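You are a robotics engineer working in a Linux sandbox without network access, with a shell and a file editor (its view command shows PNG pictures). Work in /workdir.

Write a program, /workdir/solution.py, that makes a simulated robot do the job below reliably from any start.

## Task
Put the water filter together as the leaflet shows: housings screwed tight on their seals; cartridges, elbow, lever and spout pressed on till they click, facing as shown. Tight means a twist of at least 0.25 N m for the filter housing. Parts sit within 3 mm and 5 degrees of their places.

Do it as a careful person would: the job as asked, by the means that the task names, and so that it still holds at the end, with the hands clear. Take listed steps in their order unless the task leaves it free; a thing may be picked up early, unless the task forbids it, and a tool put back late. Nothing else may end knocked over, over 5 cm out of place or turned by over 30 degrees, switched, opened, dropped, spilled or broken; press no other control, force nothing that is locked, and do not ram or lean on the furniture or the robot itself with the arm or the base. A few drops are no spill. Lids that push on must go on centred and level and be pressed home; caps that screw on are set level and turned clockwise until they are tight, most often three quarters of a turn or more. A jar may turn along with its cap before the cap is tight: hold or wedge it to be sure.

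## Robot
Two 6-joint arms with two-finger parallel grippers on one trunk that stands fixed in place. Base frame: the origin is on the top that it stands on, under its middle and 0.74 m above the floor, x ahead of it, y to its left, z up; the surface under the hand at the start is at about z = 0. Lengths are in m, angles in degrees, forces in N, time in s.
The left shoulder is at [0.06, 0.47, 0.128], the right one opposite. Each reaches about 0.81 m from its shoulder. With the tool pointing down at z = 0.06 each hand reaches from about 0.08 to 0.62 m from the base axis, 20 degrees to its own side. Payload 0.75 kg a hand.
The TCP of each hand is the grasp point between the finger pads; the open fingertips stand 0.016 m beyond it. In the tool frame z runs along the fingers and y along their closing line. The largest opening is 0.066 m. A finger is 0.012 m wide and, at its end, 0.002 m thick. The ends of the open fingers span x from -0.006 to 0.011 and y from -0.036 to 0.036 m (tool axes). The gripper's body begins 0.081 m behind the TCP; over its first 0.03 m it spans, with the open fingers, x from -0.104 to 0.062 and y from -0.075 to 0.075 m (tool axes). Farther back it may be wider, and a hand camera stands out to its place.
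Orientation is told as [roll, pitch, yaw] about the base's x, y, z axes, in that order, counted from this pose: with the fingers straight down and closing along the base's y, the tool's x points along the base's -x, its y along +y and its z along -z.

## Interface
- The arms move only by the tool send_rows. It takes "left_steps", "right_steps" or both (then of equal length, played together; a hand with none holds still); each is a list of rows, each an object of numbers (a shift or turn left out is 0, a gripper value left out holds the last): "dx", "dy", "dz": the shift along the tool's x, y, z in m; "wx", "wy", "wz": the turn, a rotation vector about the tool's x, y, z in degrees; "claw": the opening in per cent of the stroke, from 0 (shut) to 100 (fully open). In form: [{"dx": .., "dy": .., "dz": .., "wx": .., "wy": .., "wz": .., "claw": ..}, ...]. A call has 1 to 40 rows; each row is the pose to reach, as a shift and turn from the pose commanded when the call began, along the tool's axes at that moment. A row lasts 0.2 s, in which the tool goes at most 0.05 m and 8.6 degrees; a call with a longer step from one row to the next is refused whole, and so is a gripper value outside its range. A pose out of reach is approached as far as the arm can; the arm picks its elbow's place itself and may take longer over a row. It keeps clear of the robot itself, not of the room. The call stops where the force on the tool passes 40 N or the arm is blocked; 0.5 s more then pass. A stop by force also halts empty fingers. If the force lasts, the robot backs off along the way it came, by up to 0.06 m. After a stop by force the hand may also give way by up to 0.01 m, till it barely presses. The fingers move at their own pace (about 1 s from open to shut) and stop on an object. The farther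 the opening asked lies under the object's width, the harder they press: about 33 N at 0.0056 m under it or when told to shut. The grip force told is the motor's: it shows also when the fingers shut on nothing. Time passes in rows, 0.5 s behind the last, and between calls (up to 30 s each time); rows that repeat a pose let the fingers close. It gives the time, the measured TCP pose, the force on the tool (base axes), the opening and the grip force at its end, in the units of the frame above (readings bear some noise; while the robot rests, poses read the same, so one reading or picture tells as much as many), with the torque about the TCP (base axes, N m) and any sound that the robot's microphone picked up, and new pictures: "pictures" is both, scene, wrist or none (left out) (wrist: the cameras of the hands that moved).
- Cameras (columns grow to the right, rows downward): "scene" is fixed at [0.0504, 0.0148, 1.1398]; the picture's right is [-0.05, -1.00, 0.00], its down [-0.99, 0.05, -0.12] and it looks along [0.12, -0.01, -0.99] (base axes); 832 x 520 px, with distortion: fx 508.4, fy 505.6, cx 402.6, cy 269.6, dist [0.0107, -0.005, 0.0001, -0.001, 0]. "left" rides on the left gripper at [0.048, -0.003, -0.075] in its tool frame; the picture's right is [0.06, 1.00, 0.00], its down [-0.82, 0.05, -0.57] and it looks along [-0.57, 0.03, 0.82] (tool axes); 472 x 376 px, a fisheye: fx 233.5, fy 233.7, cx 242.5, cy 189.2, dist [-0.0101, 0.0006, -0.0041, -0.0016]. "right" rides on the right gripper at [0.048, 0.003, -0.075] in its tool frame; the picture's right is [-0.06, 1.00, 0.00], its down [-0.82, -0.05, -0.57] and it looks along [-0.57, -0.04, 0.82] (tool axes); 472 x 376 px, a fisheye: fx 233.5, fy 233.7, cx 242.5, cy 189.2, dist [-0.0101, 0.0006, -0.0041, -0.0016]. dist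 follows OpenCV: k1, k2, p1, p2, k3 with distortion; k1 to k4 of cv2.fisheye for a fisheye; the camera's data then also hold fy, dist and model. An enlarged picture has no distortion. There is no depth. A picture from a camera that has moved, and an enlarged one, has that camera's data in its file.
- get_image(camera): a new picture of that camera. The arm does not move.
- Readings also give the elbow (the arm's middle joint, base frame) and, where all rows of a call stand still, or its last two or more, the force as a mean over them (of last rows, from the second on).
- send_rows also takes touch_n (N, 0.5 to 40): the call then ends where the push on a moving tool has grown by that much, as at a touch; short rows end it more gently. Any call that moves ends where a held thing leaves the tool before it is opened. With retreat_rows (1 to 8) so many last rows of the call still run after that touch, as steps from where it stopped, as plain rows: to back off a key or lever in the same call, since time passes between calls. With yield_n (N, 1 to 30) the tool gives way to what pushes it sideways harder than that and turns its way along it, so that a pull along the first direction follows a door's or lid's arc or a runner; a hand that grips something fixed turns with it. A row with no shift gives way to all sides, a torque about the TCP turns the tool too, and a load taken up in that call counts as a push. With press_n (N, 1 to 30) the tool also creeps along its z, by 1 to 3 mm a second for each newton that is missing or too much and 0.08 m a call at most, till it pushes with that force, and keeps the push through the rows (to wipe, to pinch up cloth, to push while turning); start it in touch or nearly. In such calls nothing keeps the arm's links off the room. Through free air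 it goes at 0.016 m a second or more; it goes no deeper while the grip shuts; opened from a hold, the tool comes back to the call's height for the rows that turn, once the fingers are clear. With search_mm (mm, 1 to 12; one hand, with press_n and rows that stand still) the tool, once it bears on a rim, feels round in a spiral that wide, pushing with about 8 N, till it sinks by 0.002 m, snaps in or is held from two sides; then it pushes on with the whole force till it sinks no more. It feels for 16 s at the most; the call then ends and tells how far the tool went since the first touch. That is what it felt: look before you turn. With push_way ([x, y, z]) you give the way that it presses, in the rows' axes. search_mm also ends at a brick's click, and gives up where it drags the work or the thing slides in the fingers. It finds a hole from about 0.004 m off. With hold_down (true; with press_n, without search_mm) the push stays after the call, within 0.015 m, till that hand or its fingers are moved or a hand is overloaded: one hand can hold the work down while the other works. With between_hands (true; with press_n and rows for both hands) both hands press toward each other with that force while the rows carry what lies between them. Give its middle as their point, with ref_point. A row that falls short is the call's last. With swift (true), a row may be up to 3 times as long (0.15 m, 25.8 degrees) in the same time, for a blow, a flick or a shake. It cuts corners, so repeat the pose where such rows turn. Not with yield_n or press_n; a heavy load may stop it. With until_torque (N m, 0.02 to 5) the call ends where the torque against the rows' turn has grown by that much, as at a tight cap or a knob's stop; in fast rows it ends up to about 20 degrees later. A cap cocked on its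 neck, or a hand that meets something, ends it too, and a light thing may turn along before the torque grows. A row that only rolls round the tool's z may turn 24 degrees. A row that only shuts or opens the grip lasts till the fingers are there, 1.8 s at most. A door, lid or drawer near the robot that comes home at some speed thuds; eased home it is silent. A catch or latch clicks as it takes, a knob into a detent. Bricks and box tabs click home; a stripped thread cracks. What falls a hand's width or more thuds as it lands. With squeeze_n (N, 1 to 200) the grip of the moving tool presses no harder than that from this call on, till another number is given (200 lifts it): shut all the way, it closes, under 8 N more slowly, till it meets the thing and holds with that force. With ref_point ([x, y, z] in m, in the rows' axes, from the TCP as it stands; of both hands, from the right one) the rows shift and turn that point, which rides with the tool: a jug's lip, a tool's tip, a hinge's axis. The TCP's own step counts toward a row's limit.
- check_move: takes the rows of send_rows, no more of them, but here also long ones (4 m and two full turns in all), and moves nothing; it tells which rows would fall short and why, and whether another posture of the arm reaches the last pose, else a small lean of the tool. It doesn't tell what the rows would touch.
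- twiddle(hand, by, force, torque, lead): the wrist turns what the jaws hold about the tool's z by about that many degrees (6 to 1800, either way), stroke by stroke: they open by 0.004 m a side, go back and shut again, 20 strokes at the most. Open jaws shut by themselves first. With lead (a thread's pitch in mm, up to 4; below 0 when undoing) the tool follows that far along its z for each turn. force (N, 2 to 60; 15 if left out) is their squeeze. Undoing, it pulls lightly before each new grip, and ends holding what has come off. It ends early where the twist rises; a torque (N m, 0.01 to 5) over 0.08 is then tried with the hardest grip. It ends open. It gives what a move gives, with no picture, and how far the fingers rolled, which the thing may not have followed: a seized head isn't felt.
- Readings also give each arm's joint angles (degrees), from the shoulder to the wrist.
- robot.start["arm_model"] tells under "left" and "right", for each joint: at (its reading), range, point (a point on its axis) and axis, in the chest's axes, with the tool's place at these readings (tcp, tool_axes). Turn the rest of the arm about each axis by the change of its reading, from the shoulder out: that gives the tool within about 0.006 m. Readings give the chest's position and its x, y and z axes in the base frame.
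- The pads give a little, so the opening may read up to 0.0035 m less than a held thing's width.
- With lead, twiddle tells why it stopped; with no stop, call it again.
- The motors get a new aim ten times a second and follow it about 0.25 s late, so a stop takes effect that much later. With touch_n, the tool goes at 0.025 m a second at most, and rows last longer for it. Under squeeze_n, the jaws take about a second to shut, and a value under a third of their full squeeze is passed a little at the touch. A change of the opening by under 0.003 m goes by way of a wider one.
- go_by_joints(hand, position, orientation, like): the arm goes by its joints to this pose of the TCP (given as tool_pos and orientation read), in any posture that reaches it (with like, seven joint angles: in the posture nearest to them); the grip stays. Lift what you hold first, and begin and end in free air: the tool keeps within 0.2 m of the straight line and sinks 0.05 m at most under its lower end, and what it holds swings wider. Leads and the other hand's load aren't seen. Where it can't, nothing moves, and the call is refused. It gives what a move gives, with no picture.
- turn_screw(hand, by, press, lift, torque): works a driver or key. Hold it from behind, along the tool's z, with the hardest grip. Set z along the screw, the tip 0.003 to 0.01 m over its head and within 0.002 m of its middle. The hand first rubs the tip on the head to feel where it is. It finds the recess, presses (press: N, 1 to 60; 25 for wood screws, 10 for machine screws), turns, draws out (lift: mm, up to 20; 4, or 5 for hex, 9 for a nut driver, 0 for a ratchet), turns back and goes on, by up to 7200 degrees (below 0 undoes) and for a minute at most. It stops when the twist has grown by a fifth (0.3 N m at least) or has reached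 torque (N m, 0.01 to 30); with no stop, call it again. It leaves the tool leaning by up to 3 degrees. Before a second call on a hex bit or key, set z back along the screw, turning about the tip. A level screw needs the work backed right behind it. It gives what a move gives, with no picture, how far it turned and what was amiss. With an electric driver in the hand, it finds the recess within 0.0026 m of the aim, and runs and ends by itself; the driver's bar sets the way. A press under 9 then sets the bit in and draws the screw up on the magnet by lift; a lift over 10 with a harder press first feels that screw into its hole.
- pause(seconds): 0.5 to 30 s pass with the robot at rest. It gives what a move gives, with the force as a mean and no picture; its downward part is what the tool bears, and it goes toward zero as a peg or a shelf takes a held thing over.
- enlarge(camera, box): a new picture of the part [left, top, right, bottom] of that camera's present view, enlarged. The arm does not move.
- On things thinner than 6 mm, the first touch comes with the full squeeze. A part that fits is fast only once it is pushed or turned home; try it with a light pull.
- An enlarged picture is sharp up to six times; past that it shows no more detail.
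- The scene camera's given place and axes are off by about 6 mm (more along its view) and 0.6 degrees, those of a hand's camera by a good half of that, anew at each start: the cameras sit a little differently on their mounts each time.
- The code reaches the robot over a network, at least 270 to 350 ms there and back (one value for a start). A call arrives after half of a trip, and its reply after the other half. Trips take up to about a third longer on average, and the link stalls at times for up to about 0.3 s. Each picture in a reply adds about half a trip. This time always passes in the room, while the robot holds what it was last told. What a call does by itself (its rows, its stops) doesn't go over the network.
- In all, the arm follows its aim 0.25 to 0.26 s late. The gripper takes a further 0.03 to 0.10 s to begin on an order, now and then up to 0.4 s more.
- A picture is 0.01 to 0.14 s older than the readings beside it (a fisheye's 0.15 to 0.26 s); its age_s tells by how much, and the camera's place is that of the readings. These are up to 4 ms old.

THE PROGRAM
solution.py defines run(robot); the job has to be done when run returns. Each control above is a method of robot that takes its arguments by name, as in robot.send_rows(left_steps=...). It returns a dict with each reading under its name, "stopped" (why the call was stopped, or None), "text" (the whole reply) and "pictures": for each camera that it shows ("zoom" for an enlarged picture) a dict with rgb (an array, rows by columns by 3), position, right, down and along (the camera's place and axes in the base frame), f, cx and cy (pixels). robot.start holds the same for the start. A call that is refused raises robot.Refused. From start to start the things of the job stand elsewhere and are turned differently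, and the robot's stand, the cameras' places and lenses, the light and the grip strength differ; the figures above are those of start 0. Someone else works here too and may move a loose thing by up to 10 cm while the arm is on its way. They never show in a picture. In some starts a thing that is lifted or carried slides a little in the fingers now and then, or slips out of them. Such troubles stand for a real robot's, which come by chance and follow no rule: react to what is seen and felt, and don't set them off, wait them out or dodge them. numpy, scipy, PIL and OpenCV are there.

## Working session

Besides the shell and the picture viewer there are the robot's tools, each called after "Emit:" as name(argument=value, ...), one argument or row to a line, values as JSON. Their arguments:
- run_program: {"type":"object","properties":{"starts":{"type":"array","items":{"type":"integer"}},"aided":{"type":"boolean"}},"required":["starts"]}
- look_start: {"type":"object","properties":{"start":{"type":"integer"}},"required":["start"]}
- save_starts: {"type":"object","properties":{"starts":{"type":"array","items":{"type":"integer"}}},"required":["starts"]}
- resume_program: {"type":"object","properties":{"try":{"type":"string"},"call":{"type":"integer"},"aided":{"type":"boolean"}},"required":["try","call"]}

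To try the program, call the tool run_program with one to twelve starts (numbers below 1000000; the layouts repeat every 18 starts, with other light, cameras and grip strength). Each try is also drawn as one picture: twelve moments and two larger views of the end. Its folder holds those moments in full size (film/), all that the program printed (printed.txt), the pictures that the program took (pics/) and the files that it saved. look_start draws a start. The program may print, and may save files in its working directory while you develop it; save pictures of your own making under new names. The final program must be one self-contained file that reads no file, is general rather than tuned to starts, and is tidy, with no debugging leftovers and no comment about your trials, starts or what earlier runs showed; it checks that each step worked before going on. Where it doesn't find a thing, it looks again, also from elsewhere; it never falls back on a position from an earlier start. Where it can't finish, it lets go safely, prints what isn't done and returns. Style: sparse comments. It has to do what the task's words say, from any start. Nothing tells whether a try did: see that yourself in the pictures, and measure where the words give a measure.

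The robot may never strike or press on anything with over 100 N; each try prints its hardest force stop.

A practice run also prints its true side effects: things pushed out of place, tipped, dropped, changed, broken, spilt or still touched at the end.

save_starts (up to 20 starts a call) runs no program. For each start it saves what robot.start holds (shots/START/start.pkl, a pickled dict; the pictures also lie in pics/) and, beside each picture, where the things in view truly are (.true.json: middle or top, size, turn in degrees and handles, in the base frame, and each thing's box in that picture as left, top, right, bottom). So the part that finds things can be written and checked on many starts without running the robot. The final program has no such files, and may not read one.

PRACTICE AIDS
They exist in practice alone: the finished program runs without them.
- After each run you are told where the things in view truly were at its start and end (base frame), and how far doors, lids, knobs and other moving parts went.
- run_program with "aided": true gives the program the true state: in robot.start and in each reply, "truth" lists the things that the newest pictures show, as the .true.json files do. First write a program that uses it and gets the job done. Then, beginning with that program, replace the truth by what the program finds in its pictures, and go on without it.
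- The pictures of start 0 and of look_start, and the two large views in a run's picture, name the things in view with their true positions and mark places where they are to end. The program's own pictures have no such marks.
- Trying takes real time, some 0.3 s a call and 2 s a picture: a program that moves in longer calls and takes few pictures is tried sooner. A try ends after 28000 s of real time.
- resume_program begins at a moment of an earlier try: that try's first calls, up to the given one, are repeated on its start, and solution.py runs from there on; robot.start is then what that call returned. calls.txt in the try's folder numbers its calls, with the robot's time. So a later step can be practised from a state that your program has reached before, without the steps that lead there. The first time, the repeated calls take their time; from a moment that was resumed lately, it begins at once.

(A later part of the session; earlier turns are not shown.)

Emit:
run_program(
  starts=[116,117,118,119,120,121,122,123,124,125,126,127],
  aided=false,
)

```text
start 116: the program ran to its end; ended at 1462 s after 739 calls; force stops 0; side effects: none; picture: runs/033_start116/film.png
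truly, at the start (base frame, m): water filter foot middle [0.304, 0.089, 0.03], turned 38.0 degrees; filter seal middle [0.271, 0.445, 0.015], turned 92.0 degrees; filter seal middle [0.274, 0.335, 0.015], turned 92.0 degrees; inlet elbow middle [0.438, 0.43, 0.012], turned 167.0 degrees; flow lever middle [0.204, -0.356, 0.016], turned -96.0 degrees; sediment cartridge middle [0.383, 0.411, 0.054], turned -119.0 degrees; carbon cartridge middle [0.359, 0.341, 0.054], turned -108.0 degrees; filter housing middle [0.419, -0.087, 0.072], turned -176.0 degrees; filter housing middle [0.314, -0.367, 0.076], turned 13.0 degrees; filter spout middle [0.384, -0.273, 0.088], turned -83.0 degrees; grey housing tray middle [0.32, -0.281, 0.01], turned -83.0 degrees; filter leaflet middle [0.61, 0.027, 0.133], turned -93.0 degrees; grey cartridge tray middle [0.347, 0.392, 0.01], turned -88.0 degrees
truly, at the end (base frame, m): water filter foot middle [0.303, 0.09, 0.03], turned 38.0 degrees; filter seal middle [0.324, 0.145, 0.034], turned 63.0 degrees; filter seal middle [0.245, 0.082, 0.034], turned 64.0 degrees; inlet elbow middle [0.268, 0.003, 0.055], turned 37.0 degrees; flow lever middle [0.398, 0.085, 0.052], turned 38.0 degrees; sediment cartridge middle [0.246, 0.083, 0.098], turned -168.0 degrees; carbon cartridge middle [0.325, 0.144, 0.098], turned -137.0 degrees; filter housing middle [0.245, 0.083, 0.108], turned 168.0 degrees; filter housing middle [0.324, 0.144, 0.108], turned 26.0 degrees; filter spout middle [0.349, 0.031, 0.117], turned 38.0 degrees; grey cartridge tray middle [0.338, 0.389, 0.01], turned -88.0 degrees; grey housing tray middle [0.318, -0.283, 0.01], turned -83.0 degrees
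spout: the spout faces the wrong way
The filter is put together.

start 117: the program ran to its end; ended at 1361 s after 657 calls; force stops 0; side effects: none; picture: runs/033_start117/film.png
truly, at the start (base frame, m): water filter foot middle [0.244, 0.02, 0.03], turned 110.0 degrees; filter seal middle [0.194, 0.366, 0.015], turned 96.0 degrees; filter seal middle [0.206, 0.257, 0.015], turned 96.0 degrees; inlet elbow middle [0.279, 0.199, 0.016], turned 60.0 degrees; flow lever middle [0.332, -0.212, 0.016], turned -25.0 degrees; sediment cartridge middle [0.37, 0.426, 0.054], turned 176.0 degrees; carbon cartridge middle [0.274, 0.378, 0.054], turned -177.0 degrees; filter housing middle [0.52, -0.268, 0.072], turned 177.0 degrees; filter housing middle [0.301, -0.406, 0.076], turned 45.0 degrees; filter spout middle [0.333, -0.309, 0.088], turned -91.0 degrees; filter leaflet middle [0.558, 0.011, 0.133], turned -94.0 degrees; grey housing tray middle [0.268, -0.308, 0.01], turned -91.0 degrees; grey cartridge tray middle [0.275, 0.319, 0.01], turned -84.0 degrees
truly, at the end (base frame, m): water filter foot middle [0.243, 0.021, 0.03], turned 109.0 degrees; filter seal middle [0.198, 0.058, 0.034], turned 69.0 degrees; filter seal middle [0.231, -0.037, 0.034], turned 88.0 degrees; inlet elbow middle [0.314, -0.04, 0.055], turned 110.0 degrees; flow lever middle [0.277, 0.109, 0.052], turned 109.0 degrees; sediment cartridge middle [0.231, -0.036, 0.098], turned 104.0 degrees; carbon cartridge middle [0.198, 0.058, 0.098], turned 130.0 degrees; filter housing middle [0.231, -0.036, 0.108], turned -172.0 degrees; filter housing middle [0.198, 0.058, 0.108], turned 55.0 degrees; filter spout middle [0.313, 0.046, 0.117], turned 110.0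 degrees; grey cartridge tray middle [0.275, 0.319, 0.01], turned -84.0 degrees; grey housing tray middle [0.268, -0.308, 0.01], turned -91.0 degrees
The filter is put together.

start 118: the program ran to its end; ended at 1431 s after 669 calls; force stops 0; side effects: none; picture: runs/033_start118/film.png
truly, at the start (base frame, m): water filter foot middle [0.371, 0.102, 0.03], turned 7.0 degrees; filter seal middle [0.247, 0.414, 0.015], turned 94.0 degrees; filter seal middle [0.255, 0.304, 0.015], turned 94.0 degrees; inlet elbow middle [0.547, 0.363, 0.008], turned 23.0 degrees; flow lever middle [0.195, 0.162, 0.012], turned -64.0 degrees; sediment cartridge middle [0.428, 0.453, 0.054], turned -46.0 degrees; carbon cartridge middle [0.407, 0.573, 0.05], turned 97.0 degrees; filter housing middle [0.4, -0.043, 0.072], turned -117.0 degrees; filter housing middle [0.337, -0.219, 0.076], turned 173.0 degrees; filter spout middle [0.389, -0.296, 0.088], turned -85.0 degrees; grey cartridge tray middle [0.326, 0.364, 0.01], turned -86.0 degrees; filter leaflet middle [0.616, 0.073, 0.133], turned -88.0 degrees; grey housing tray middle [0.324, -0.301, 0.01], turned -85.0 degrees
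truly, at the end (base frame, m): water filter foot middle [0.371, 0.107, 0.03], turned 9.0 degrees; filter seal middle [0.415, 0.145, 0.034], turned 75.0 degrees; filter seal middle [0.317, 0.129, 0.034], turned 80.0 degrees; inlet elbow middle [0.299, 0.048, 0.055], turned 8.0 degrees; flow lever middle [0.452, 0.059, 0.052], turned 10.0 degrees; sediment cartridge middle [0.317, 0.129, 0.098], turned -97.0 degrees; carbon cartridge middle [0.416, 0.145, 0.098], turned 31.0 degrees; filter housing middle [0.317, 0.129, 0.108], turned -119.0 degrees; filter housing middle [0.416, 0.145, 0.108], turned 145.0 degrees; filter spout middle [0.383, 0.034, 0.117], turned 9.0 degrees; grey cartridge tray middle [0.326, 0.365, 0.01], turned -86.0 degrees; grey housing tray middle [0.323, -0.302, 0.01], turned -85.0 degrees
The filter is put together.

start 119: the program ran to its end; ended at 1557 s after 753 calls; force stops 0; side effects: none; picture: runs/033_start119/film.png
truly, at the start (base frame, m): water filter foot middle [0.387, 0.112, 0.03], turned 175.0 degrees; filter seal middle [0.265, 0.428, 0.015], turned 90.0 degrees; filter seal middle [0.265, 0.318, 0.015], turned 90.0 degrees; inlet elbow middle [0.347, 0.311, 0.012], turned -33.0 degrees; flow lever middle [0.117, -0.065, 0.012], turned -94.0 degrees; sediment cartridge middle [0.628, 0.366, 0.05], turned 39.0 degrees; carbon cartridge middle [0.191, 0.045, 0.05], turned -92.0 degrees; filter housing middle [0.221, -0.204, 0.076], turned 178.0 degrees; filter housing middle [0.245, -0.33, 0.076], turned -129.0 degrees; filter spout middle [0.373, -0.291, 0.088], turned -100.0 degrees; grey cartridge tray middle [0.34, 0.372, 0.01], turned -90.0 degrees; grey housing tray middle [0.31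, -0.28, 0.01], turned -100.0 degrees; filter leaflet middle [0.625, 0.06, 0.133], turned -90.0 degrees
truly, at the end (base frame, m): water filter foot middle [0.387, 0.113, 0.03], turned 175.0 degrees; filter seal middle [0.334, 0.087, 0.034], turned 41.0 degrees; filter seal middle [0.434, 0.078, 0.034], turned 99.0 degrees; inlet elbow middle [0.472, 0.152, 0.055], turned 174.0 degrees; flow lever middle [0.321, 0.181, 0.052], turned 175.0 degrees; sediment cartridge middle [0.434, 0.078, 0.098], turned 5.0 degrees; carbon cartridge middle [0.334, 0.088, 0.098], turned -83.0 degrees; filter housing middle [0.434, 0.078, 0.108], turned 177.0 degrees; filter housing middle [0.334, 0.087, 0.108], turned -70.0 degrees; filter spout middle [0.394, 0.187, 0.117], turned 174.0 degrees; grey cartridge tray middle [0.342, 0.371, 0.01], turned -90.0 degrees; grey housing tray middle [0.31, -0.28, 0.01], turned -100.0 degrees
The filter is put together.

start 120: the program ran to its end; ended at 2053 s after 731 calls; force stops 0; side effects: none; picture: runs/033_start120/film.png
truly, at the start (base frame, m): water filter foot middle [0.283, -0.063, 0.03], turned -96.0 degrees; filter seal middle [0.243, 0.302, 0.015], turned 93.0 degrees; filter seal middle [0.249, 0.192, 0.015], turned 93.0 degrees; inlet elbow middle [0.63, 0.236, 0.008], turned -80.0 degrees; flow lever middle [0.311, -0.326, 0.016], turned 108.0 degrees; sediment cartridge middle [0.394, 0.323, 0.054], turned -136.0 degrees; carbon cartridge middle [0.539, 0.161, 0.05], turned 94.0 degrees; filter housing middle [0.467, -0.08, 0.072], turned 13.0 degrees; filter housing middle [0.435, -0.213, 0.072], turned -168.0 degrees; filter spout middle [0.41, -0.405, 0.088], turned -90.0 degrees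; grey cartridge tray middle [0.321, 0.251, 0.01], turned -87.0 degrees; grey housing tray middle [0.345, -0.405, 0.01], turned -90.0 degrees; filter leaflet middle [0.617, -0.143, 0.133], turned -91.0 degrees
truly, at the end (base frame, m): water filter foot middle [0.283, -0.063, 0.03], turned -96.0 degrees; filter seal middle [0.308, -0.116, 0.034], turned 46.0 degrees; filter seal middle [0.319, -0.016, 0.034], turned 85.0 degrees; inlet elbow middle [0.692, 0.217, 0.008], turned -80.0 degrees; flow lever middle [0.311, -0.326, 0.016], turned 108.0 degrees; sediment cartridge middle [0.394, 0.323, 0.054], turned -136.0 degrees; carbon cartridge middle [0.539, 0.161, 0.05], turned 94.0 degrees; filter housing middle [0.467, -0.08, 0.072], turned 13.0 degrees; filter housing middle [0.435, -0.213, 0.072], turned -168.0 degrees; filter spout middle [0.41, -0.405, 0.088], turned -90.0 degrees; grey housing tray middle [0.345, -0.405, 0.01], turned -90.0 degrees; grey cartridge tray middle [0.321, 0.252, 0.01], turned -87.0 degrees
elbow: the elbow is not where it was
elbow: no elbow can be brought to its place
elbow: no elbow can be brought to its place
elbow: no elbow can be brought to its place
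elbow: no elbow can be brought to its place
elbow: no elbow can be brought to its place
elbow: no elbow can be brought to its place
elbow: no elbow can be brought to its place
Stopped: the elbow failed too often.
Not done: elbow, lever, sediment cartridge, carbon cartridge, first housing, second housing, spout.

start 121: the program ran to its end; ended at 1545 s after 751 calls; force stops 0; side effects: none; picture: runs/033_start121/film.png
truly, at the start (base frame, m): water filter foot middle [0.335, 0.051, 0.03], turned -95.0 degrees; filter seal middle [0.27, 0.43, 0.015], turned 90.0 degrees; filter seal middle [0.27, 0.32, 0.015], turned 90.0 degrees; inlet elbow middle [0.482, 0.138, 0.008], turned -154.0 degrees; flow lever middle [0.206, 0.039, 0.012], turned 61.0 degrees; sediment cartridge middle [0.59, 0.338, 0.05], turned 112.0 degrees; carbon cartridge middle [0.319, 0.57, 0.05], turned -108.0 degrees; filter housing middle [0.329, -0.352, 0.076], turned -153.0 degrees; filter housing middle [0.156, -0.113, 0.072], turned 64.0 degrees; filter spout middle [0.421, -0.255, 0.088], turned -93.0 degrees; grey housing tray middle [0.357, -0.252, 0.01], turned -93.0 degrees; grey cartridge tray middle [0.345, 0.375, 0.01], turned -90.0 degrees
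truly, at the end (base frame, m): water filter foot middle [0.336, 0.051, 0.03], turned -94.0 degrees; filter seal middle [0.363, -0.001, 0.034], turned 16.0 degrees; filter seal middle [0.37, 0.098, 0.034], turned 69.0 degrees; inlet elbow middle [0.295, 0.135, 0.055], turned -95.0 degrees; flow lever middle [0.27, -0.017, 0.052], turned -94.0 degrees; sediment cartridge middle [0.37, 0.099, 0.099], turned 88.0 degrees; carbon cartridge middle [0.363, -0.001, 0.098], turned 161.0 degrees; filter housing middle [0.363, -0.001, 0.108], turned -123.0 degrees; filter housing middle [0.37, 0.099, 0.108], turned 81.0 degrees; filter spout middle [0.262, 0.056, 0.117], turned -94.0 degrees; grey cartridge tray middle [0.345, 0.375, 0.01], turned -90.0 degrees
spout: the spout faces the wrong way
The filter is put together.

start 122: the program ran to its end; ended at 1409 s after 683 calls; force stops 0; side effects: none; picture: runs/033_start122/film.png
truly, at the start (base frame, m): water filter foot middle [0.228, 0.029, 0.03], turned -75.0 degrees; filter seal middle [0.289, 0.412, 0.015], turned 94.0 degrees; filter seal middle [0.297, 0.303, 0.015], turned 94.0 degrees; inlet elbow middle [0.469, 0.103, 0.008], turned 166.0 degrees; flow lever middle [0.188, -0.304, 0.012], turned -2.0 degrees; sediment cartridge middle [0.418, 0.376, 0.054], turned 26.0 degrees; carbon cartridge middle [0.425, 0.026, 0.05], turned 14.0 degrees; filter housing middle [0.151, -0.186, 0.072], turned -15.0 degrees; filter housing middle [0.425, -0.104, 0.072], turned -83.0 degrees; filter spout middle [0.421, -0.318, 0.088], turned -88.0 degrees; grey housing tray middle [0.357, -0.32, 0.01], turned -88.0 degrees; grey cartridge tray middle [0.368, 0.363, 0.01], turned -86.0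 degrees; filter leaflet middle [0.625, 0.01, 0.133], turned -90.0 degrees
truly, at the end (base frame, m): water filter foot middle [0.229, 0.029, 0.03], turned -74.0 degrees; filter seal middle [0.271, -0.011, 0.034], turned 33.0 degrees; filter seal middle [0.244, 0.086, 0.034], turned 65.0 degrees; inlet elbow middle [0.161, 0.095, 0.055], turned -75.0 degrees; flow lever middle [0.189, -0.057, 0.052], turned -74.0 degrees; sediment cartridge middle [0.244, 0.086, 0.098], turned -13.0 degrees; carbon cartridge middle [0.271, -0.011, 0.098], turned -2.0 degrees; filter housing middle [0.271, -0.011, 0.108], turned -38.0 degrees; filter housing middle [0.244, 0.086, 0.108], turned -62.0 degrees; filter spout middle [0.157, 0.009, 0.117], turned -74.0 degrees; grey cartridge tray middle [0.368, 0.363, 0.01], turned -86.0 degrees; grey housing tray middle [0.355, -0.32, 0.01], turned -89.0 degrees
elbow: the elbow slipped out of the fingers
The filter is put together.

start 123: the program ran to its end; ended at 1478 s after 682 calls; force stops 0; side effects: none; picture: runs/033_start123/film.png
truly, at the start (base frame, m): water filter foot middle [0.284, 0.088, 0.03], turned 180.0 degrees; filter seal middle [0.255, 0.524, 0.015], turned 91.0 degrees; filter seal middle [0.256, 0.414, 0.015], turned 91.0 degrees; inlet elbow middle [0.476, 0.165, 0.008], turned 34.0 degrees; flow lever middle [0.469, -0.016, 0.012], turned -161.0 degrees; sediment cartridge middle [0.358, 0.508, 0.054], turned -89.0 degrees; carbon cartridge middle [0.427, 0.251, 0.05], turned 180.0 degrees; filter housing middle [0.166, -0.155, 0.072], turned 20.0 degrees; filter housing middle [0.541, -0.217, 0.072], turned 96.0 degrees; filter spout middle [0.382, -0.262, 0.088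], turned -100.0 degrees; grey housing tray middle [0.318, -0.251, 0.01], turned -100.0 degrees; grey cartridge tray middle [0.331, 0.47, 0.01], turned -89.0 degrees; filter leaflet middle [0.625, 0.11, 0.133], turned -90.0 degrees
truly, at the end (base frame, m): water filter foot middle [0.284, 0.088, 0.03], turned 180.0 degrees; filter seal middle [0.234, 0.058, 0.034], turned 13.0 degrees; filter seal middle [0.334, 0.057, 0.034], turned 46.0 degrees; inlet elbow middle [0.366, 0.134, 0.055], turned 180.0 degrees; flow lever middle [0.213, 0.15, 0.052], turned 179.0 degrees; sediment cartridge middle [0.334, 0.057, 0.098], turned -163.0 degrees; carbon cartridge middle [0.234, 0.058, 0.098], turned 140.0 degrees; filter housing middle [0.334, 0.057, 0.108], turned 25.0 degrees; filter housing middle [0.234, 0.058, 0.108], turned 146.0 degrees; filter spout middle [0.285, 0.162, 0.117], turned 180.0 degrees; grey cartridge tray middle [0.331, 0.47, 0.01], turned -89.0 degrees; grey housing tray middle [0.319, -0.25, 0.01], turned -100.0 degrees
The filter is put together.

start 124: the program ran to its end; ended at 1664 s after 831 calls; force stops 0; side effects: none; picture: runs/033_start124/film.png
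truly, at the start (base frame, m): water filter foot middle [0.202, 0.022, 0.03], turned 38.0 degrees; filter seal middle [0.193, 0.395, 0.015], turned 94.0 degrees; filter seal middle [0.2, 0.286, 0.015], turned 94.0 degrees; inlet elbow middle [0.495, 0.314, 0.008], turned 32.0 degrees; flow lever middle [0.23, -0.21, 0.016], turned -165.0 degrees; sediment cartridge middle [0.425, 0.108, 0.05], turned -179.0 degrees; carbon cartridge middle [0.381, -0.03, 0.05], turned 37.0 degrees; filter housing middle [0.081, -0.23, 0.072], turned 51.0 degrees; filter housing middle [0.249, -0.378, 0.076], turned -18.0 degrees; filter spout middle [0.36, -0.305, 0.088], turned -90.0 degrees; grey housing tray middle [0.295, -0.305, 0.01], turned -90.0 degrees; filter leaflet middle [0.575, 0.01, 0.133], turned -90.0 degrees; grey cartridge tray middle [0.271, 0.345, 0.01], turned -86.0 degrees
truly, at the end (base frame, m): water filter foot middle [0.202, 0.023, 0.03], turned 38.0 degrees; filter seal middle [0.222, 0.077, 0.034], turned 44.0 degrees; filter seal middle [0.144, 0.015, 0.034], turned 72.0 degrees; inlet elbow middle [0.167, -0.064, 0.055], turned 39.0 degrees; flow lever middle [0.297, 0.019, 0.052], turned 38.0 degrees; sediment cartridge middle [0.144, 0.015, 0.099], turned 151.0 degrees; carbon cartridge middle [0.223, 0.077, 0.098], turned 71.0 degrees; filter housing middle [0.144, 0.015, 0.108], turned 20.0 degrees; filter housing middle [0.223, 0.077, 0.108], turned 72.0 degrees; filter spout middle [0.249, -0.036, 0.117], turned 40.0 degrees; grey cartridge tray middle [0.271, 0.346, 0.01], turned -86.0 degrees; grey housing tray middle [0.294, -0.305, 0.01], turned -90.0 degrees
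elbow: the elbow is not where it was
spout: the spout faces the wrong way
The filter is put together.

start 125: the program ran to its end; ended at 1289 s after 633 calls; force stops 0; side effects: none; picture: runs/033_start125/film.png
truly, at the start (base frame, m): water filter foot middle [0.199, -0.02, 0.03], turned -64.0 degrees; filter seal middle [0.22, 0.33, 0.015], turned 90.0 degrees; filter seal middle [0.22, 0.22, 0.015], turned 90.0 degrees; inlet elbow middle [0.148, 0.291, 0.012], turned -75.0 degrees; flow lever middle [0.403, -0.147, 0.012], turned -180.0 degrees; sediment cartridge middle [0.344, 0.448, 0.05], turned -140.0 degrees; carbon cartridge middle [0.418, -0.076, 0.05], turned -8.0 degrees; filter housing middle [0.405, 0.027, 0.072], turned 157.0 degrees; filter housing middle [0.231, -0.267, 0.076], turned -153.0 degrees; filter spout middle [0.35, -0.393, 0.088], turned -105.0 degrees; grey cartridge tray middle [0.295, 0.275, 0.01], turned -90.0 degrees; filter leaflet middle [0.565, -0.031, 0.133], turned -90.0 degrees; grey housing tray middle [0.288, -0.376, 0.01], turned -105.0 degrees
truly, at the end (base frame, m): water filter foot middle [0.2, -0.019, 0.03], turned -63.0 degrees; filter seal middle [0.25, -0.049, 0.034], turned 74.0 degrees; filter seal middle [0.204, 0.04, 0.034], turned 74.0 degrees; inlet elbow middle [0.121, 0.032, 0.055], turned -62.0 degrees; flow lever middle [0.179, -0.111, 0.052], turned -63.0 degrees; sediment cartridge middle [0.204, 0.04, 0.099], turned 151.0 degrees; carbon cartridge middle [0.25, -0.049, 0.098], turned 8.0 degrees; filter housing middle [0.204, 0.04, 0.108], turned 130.0 degrees; filter housing middle [0.25, -0.049, 0.108], turned -151.0 degrees; filter spout middle [0.134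, -0.053, 0.117], turned -63.0 degrees; grey housing tray middle [0.287, -0.376, 0.01], turned -105.0 degrees; grey cartridge tray middle [0.293, 0.281, 0.01], turned -91.0 degrees
The filter is put together.

start 126: the program ran to its end; ended at 1326 s after 628 calls; force stops 0; side effects: none; picture: runs/033_start126/film.png
truly, at the start (base frame, m): water filter foot middle [0.301, 0.024, 0.03], turned 94.0 degrees; filter seal middle [0.262, 0.412, 0.015], turned 92.0 degrees; filter seal middle [0.267, 0.302, 0.015], turned 92.0 degrees; inlet elbow middle [0.322, 0.174, 0.008], turned -122.0 degrees; flow lever middle [0.161, -0.283, 0.013], turned 96.0 degrees; sediment cartridge middle [0.447, 0.073, 0.05], turned -136.0 degrees; carbon cartridge middle [0.39, 0.468, 0.054], turned -57.0 degrees; filter housing middle [0.233, -0.2, 0.076], turned 58.0 degrees; filter housing middle [0.555, -0.262, 0.072], turned 119.0 degrees; filter spout middle [0.38, -0.274, 0.088], turned -99.0 degrees; grey housing tray middle [0.316, -0.264, 0.01], turned -99.0 degrees; grey cartridge tray middle [0.34, 0.36, 0.01], turned -88.0 degrees; filter leaflet middle [0.625, 0.06, 0.133], turned -90.0 degrees
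truly, at the end (base frame, m): water filter foot middle [0.301, 0.024, 0.03], turned 94.0 degrees; filter seal middle [0.268, 0.071, 0.034], turned 51.0 degrees; filter seal middle [0.275, -0.028, 0.034], turned 48.0 degrees; inlet elbow middle [0.353, -0.054, 0.055], turned 93.0 degrees; flow lever middle [0.358, 0.099, 0.052], turned 94.0 degrees; sediment cartridge middle [0.274, -0.029, 0.098], turned -152.0 degrees; carbon cartridge middle [0.268, 0.071, 0.098], turned -113.0 degrees; filter housing middle [0.268, 0.071, 0.108], turned 68.0 degrees; filter housing middle [0.274, -0.028, 0.108], turned 158.0 degrees; filter spout middle [0.375, 0.029, 0.117], turned 94.0 degrees; grey cartridge tray middle [0.34, 0.36, 0.01], turned -88.0 degrees; grey housing tray middle [0.316, -0.264, 0.01], turned -99.0 degrees
The filter is put together.

start 127: the program ran to its end; ended at 1593 s after 777 calls; force stops 0; side effects: none; picture: runs/033_start127/film.png
truly, at the start (base frame, m): water filter foot middle [0.358, 0.08, 0.03], turned -48.0 degrees; filter seal middle [0.27, 0.48, 0.015], turned 90.0 degrees; filter seal middle [0.27, 0.37, 0.015], turned 90.0 degrees; inlet elbow middle [0.485, 0.381, 0.011], turned 57.0 degrees; flow lever middle [0.155, 0.003, 0.012], turned 38.0 degrees; sediment cartridge middle [0.447, 0.507, 0.054], turned 125.0 degrees; carbon cartridge middle [0.593, 0.416, 0.05], turned -178.0 degrees; filter housing middle [0.226, -0.28, 0.076], turned 137.0 degrees; filter housing middle [0.259, -0.184, 0.076], turned -86.0 degrees; filter spout middle [0.378, -0.217, 0.088], turned -94.0 degrees; grey cartridge tray middle [0.345, 0.425, 0.01], turned -90.0 degrees; grey housing tray middle [0.313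, -0.212, 0.01], turned -94.0 degrees; filter leaflet middle [0.618, 0.064, 0.133], turned -91.0 degrees
truly, at the end (base frame, m): water filter foot middle [0.353, 0.08, 0.03], turned -50.0 degrees; filter seal middle [0.408, 0.061, 0.034], turned 21.0 degrees; filter seal middle [0.345, 0.137, 0.034], turned 57.0 degrees; inlet elbow middle [0.265, 0.112, 0.055], turned -50.0 degrees; flow lever middle [0.352, -0.014, 0.052], turned -50.0 degrees; sediment cartridge middle [0.345, 0.138, 0.099], turned 70.0 degrees; carbon cartridge middle [0.408, 0.061, 0.099], turned 132.0 degrees; filter housing middle [0.408, 0.061, 0.108], turned 87.0 degrees; filter housing middle [0.344, 0.138, 0.108], turned -85.0 degrees; filter spout middle [0.295, 0.033, 0.117], turned -52.0 degrees; grey cartridge tray middle [0.342, 0.426, 0.01], turned -90.0 degrees
The filter is put together.
```

```bash
cd /workdir; md5sum solution.py old/final_033.py; ls runs/033_start120 runs/033_start120/film; ls runs/033_start120/pics | wc -l; cat runs/033_start120/printed.txt; sed -n 150,260p runs/033_start120/calls.txt | cut -c1-150
```

```text
724a46d6385743c7aeeaff766c51c0e0  solution.py
724a46d6385743c7aeeaff766c51c0e0  old/final_033.py
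runs/033_start120:
calls.txt
film
film.png
pics
printed.txt
solution.py

runs/033_start120/film:
00_0s.png
01_52s.png
02_102s.png
03_212s.png
04_298s.png
05_415s.png
06_689s.png
07_967s.png
08_1284s.png
09_1505s.png
10_1762s.png
11_2053s.png
786
elbow: the elbow is not where it was
elbow: no elbow can be brought to its place
elbow: no elbow can be brought to its place
elbow: no elbow can be brought to its place
elbow: no elbow can be brought to its place
elbow: no elbow can be brought to its place
elbow: no elbow can be brought to its place
elbow: no elbow can be brought to its place
Stopped: the elbow failed too often.
Not done: elbow, lever, sediment cartridge, carbon cartridge, first housing, second housing, spout.
150 354.1 s get_image
151 354.5 s enlarge
152 355.1 s get_image
153 355.5 s enlarge
154 364.2 s send_rows
155 370.3 s send_rows
156 376.3 s send_rows
157 376.6 s get_image
158 377.0 s enlarge
159 378.2 s send_rows
160 380.8 s send_rows
161 382.4 s send_rows
162 384.0 s send_rows
163 385.4 s send_rows
164 386.8 s send_rows
165 387.1 s get_image
166 387.5 s enlarge
167 393.0 s send_rows
168 396.4 s send_rows
169 396.8 s get_image
170 397.2 s enlarge
171 400.7 s send_rows
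172 405.5 s send_rows
173 405.8 s get_image
174 406.2 s enlarge
175 411.0 s send_rows
176 414.6 s send_rows
177 414.9 s get_image
178 415.3 s enlarge
179 418.3 s send_rows
180 418.5 s get_image
181 419.0 s enlarge
182 434.7 s send_rows
183 441.0 s send_rows
184 441.2 s get_image
185 441.7 s enlarge
186 447.9 s send_rows
187 448.2 s get_image
188 448.6 s enlarge
189 455.7 s send_rows
190 455.9 s get_image
191 456.4 s enlarge
192 466.4 s send_rows
193 478.1 s send_rows
194 478.4 s get_image
195 478.9 s enlarge
196 482.1 s send_rows
197 485.7 s send_rows
198 486.0 s get_image
199 486.4 s enlarge
200 490.2 s send_rows
201 493.4 s send_rows
202 493.7 s get_image
203 494.1 s enlarge
204 497.3 s send_rows
205 500.4 s send_rows
206 500.7 s get_image
207 501.1 s enlarge
208 504.7 s send_rows
209 507.2 s send_rows
210 507.5 s get_image
211 507.9 s enlarge
212 511.6 s send_rows
213 511.9 s get_image
214 512.3 s enlarge
215 517.1 s send_rows
216 517.4 s get_image
217 517.9 s enlarge
218 539.9 s send_rows
219 545.4 s send_rows
220 545.7 s get_image
221 546.1 s enlarge
222 548.9 s send_rows
223 549.2 s get_image
224 549.6 s enlarge
225 557.9 s send_rows
226 558.1 s get_image
227 558.6 s enlarge
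228 566.2 s send_rows
229 577.8 s send_rows
230 578.1 s get_image
231 578.5 s enlarge
232 581.7 s send_rows
233 586.0 s send_rows
234 586.3 s get_image
235 586.8 s enlarge
236 591.1 s send_rows
237 594.7 s send_rows
238 595.0 s get_image
239 595.4 s enlarge
240 598.1 s send_rows
241 598.4 s get_image
242 598.8 s enlarge
243 617.0 s send_rows
244 620.1 s send_rows
245 620.4 s get_image
246 620.8 s enlarge
247 623.7 s send_rows
248 624.0 s get_image
249 624.5 s enlarge
250 629.1 s send_rows
251 633.4 s send_rows
252 633.7 s get_image
253 634.1 s enlarge
254 638.1 s send_rows
255 638.4 s get_image
256 638.8 s enlarge
257 644.3 s send_rows
258 644.6 s get_image
259 645.0 s enlarge
260 653.9 s send_rows
```

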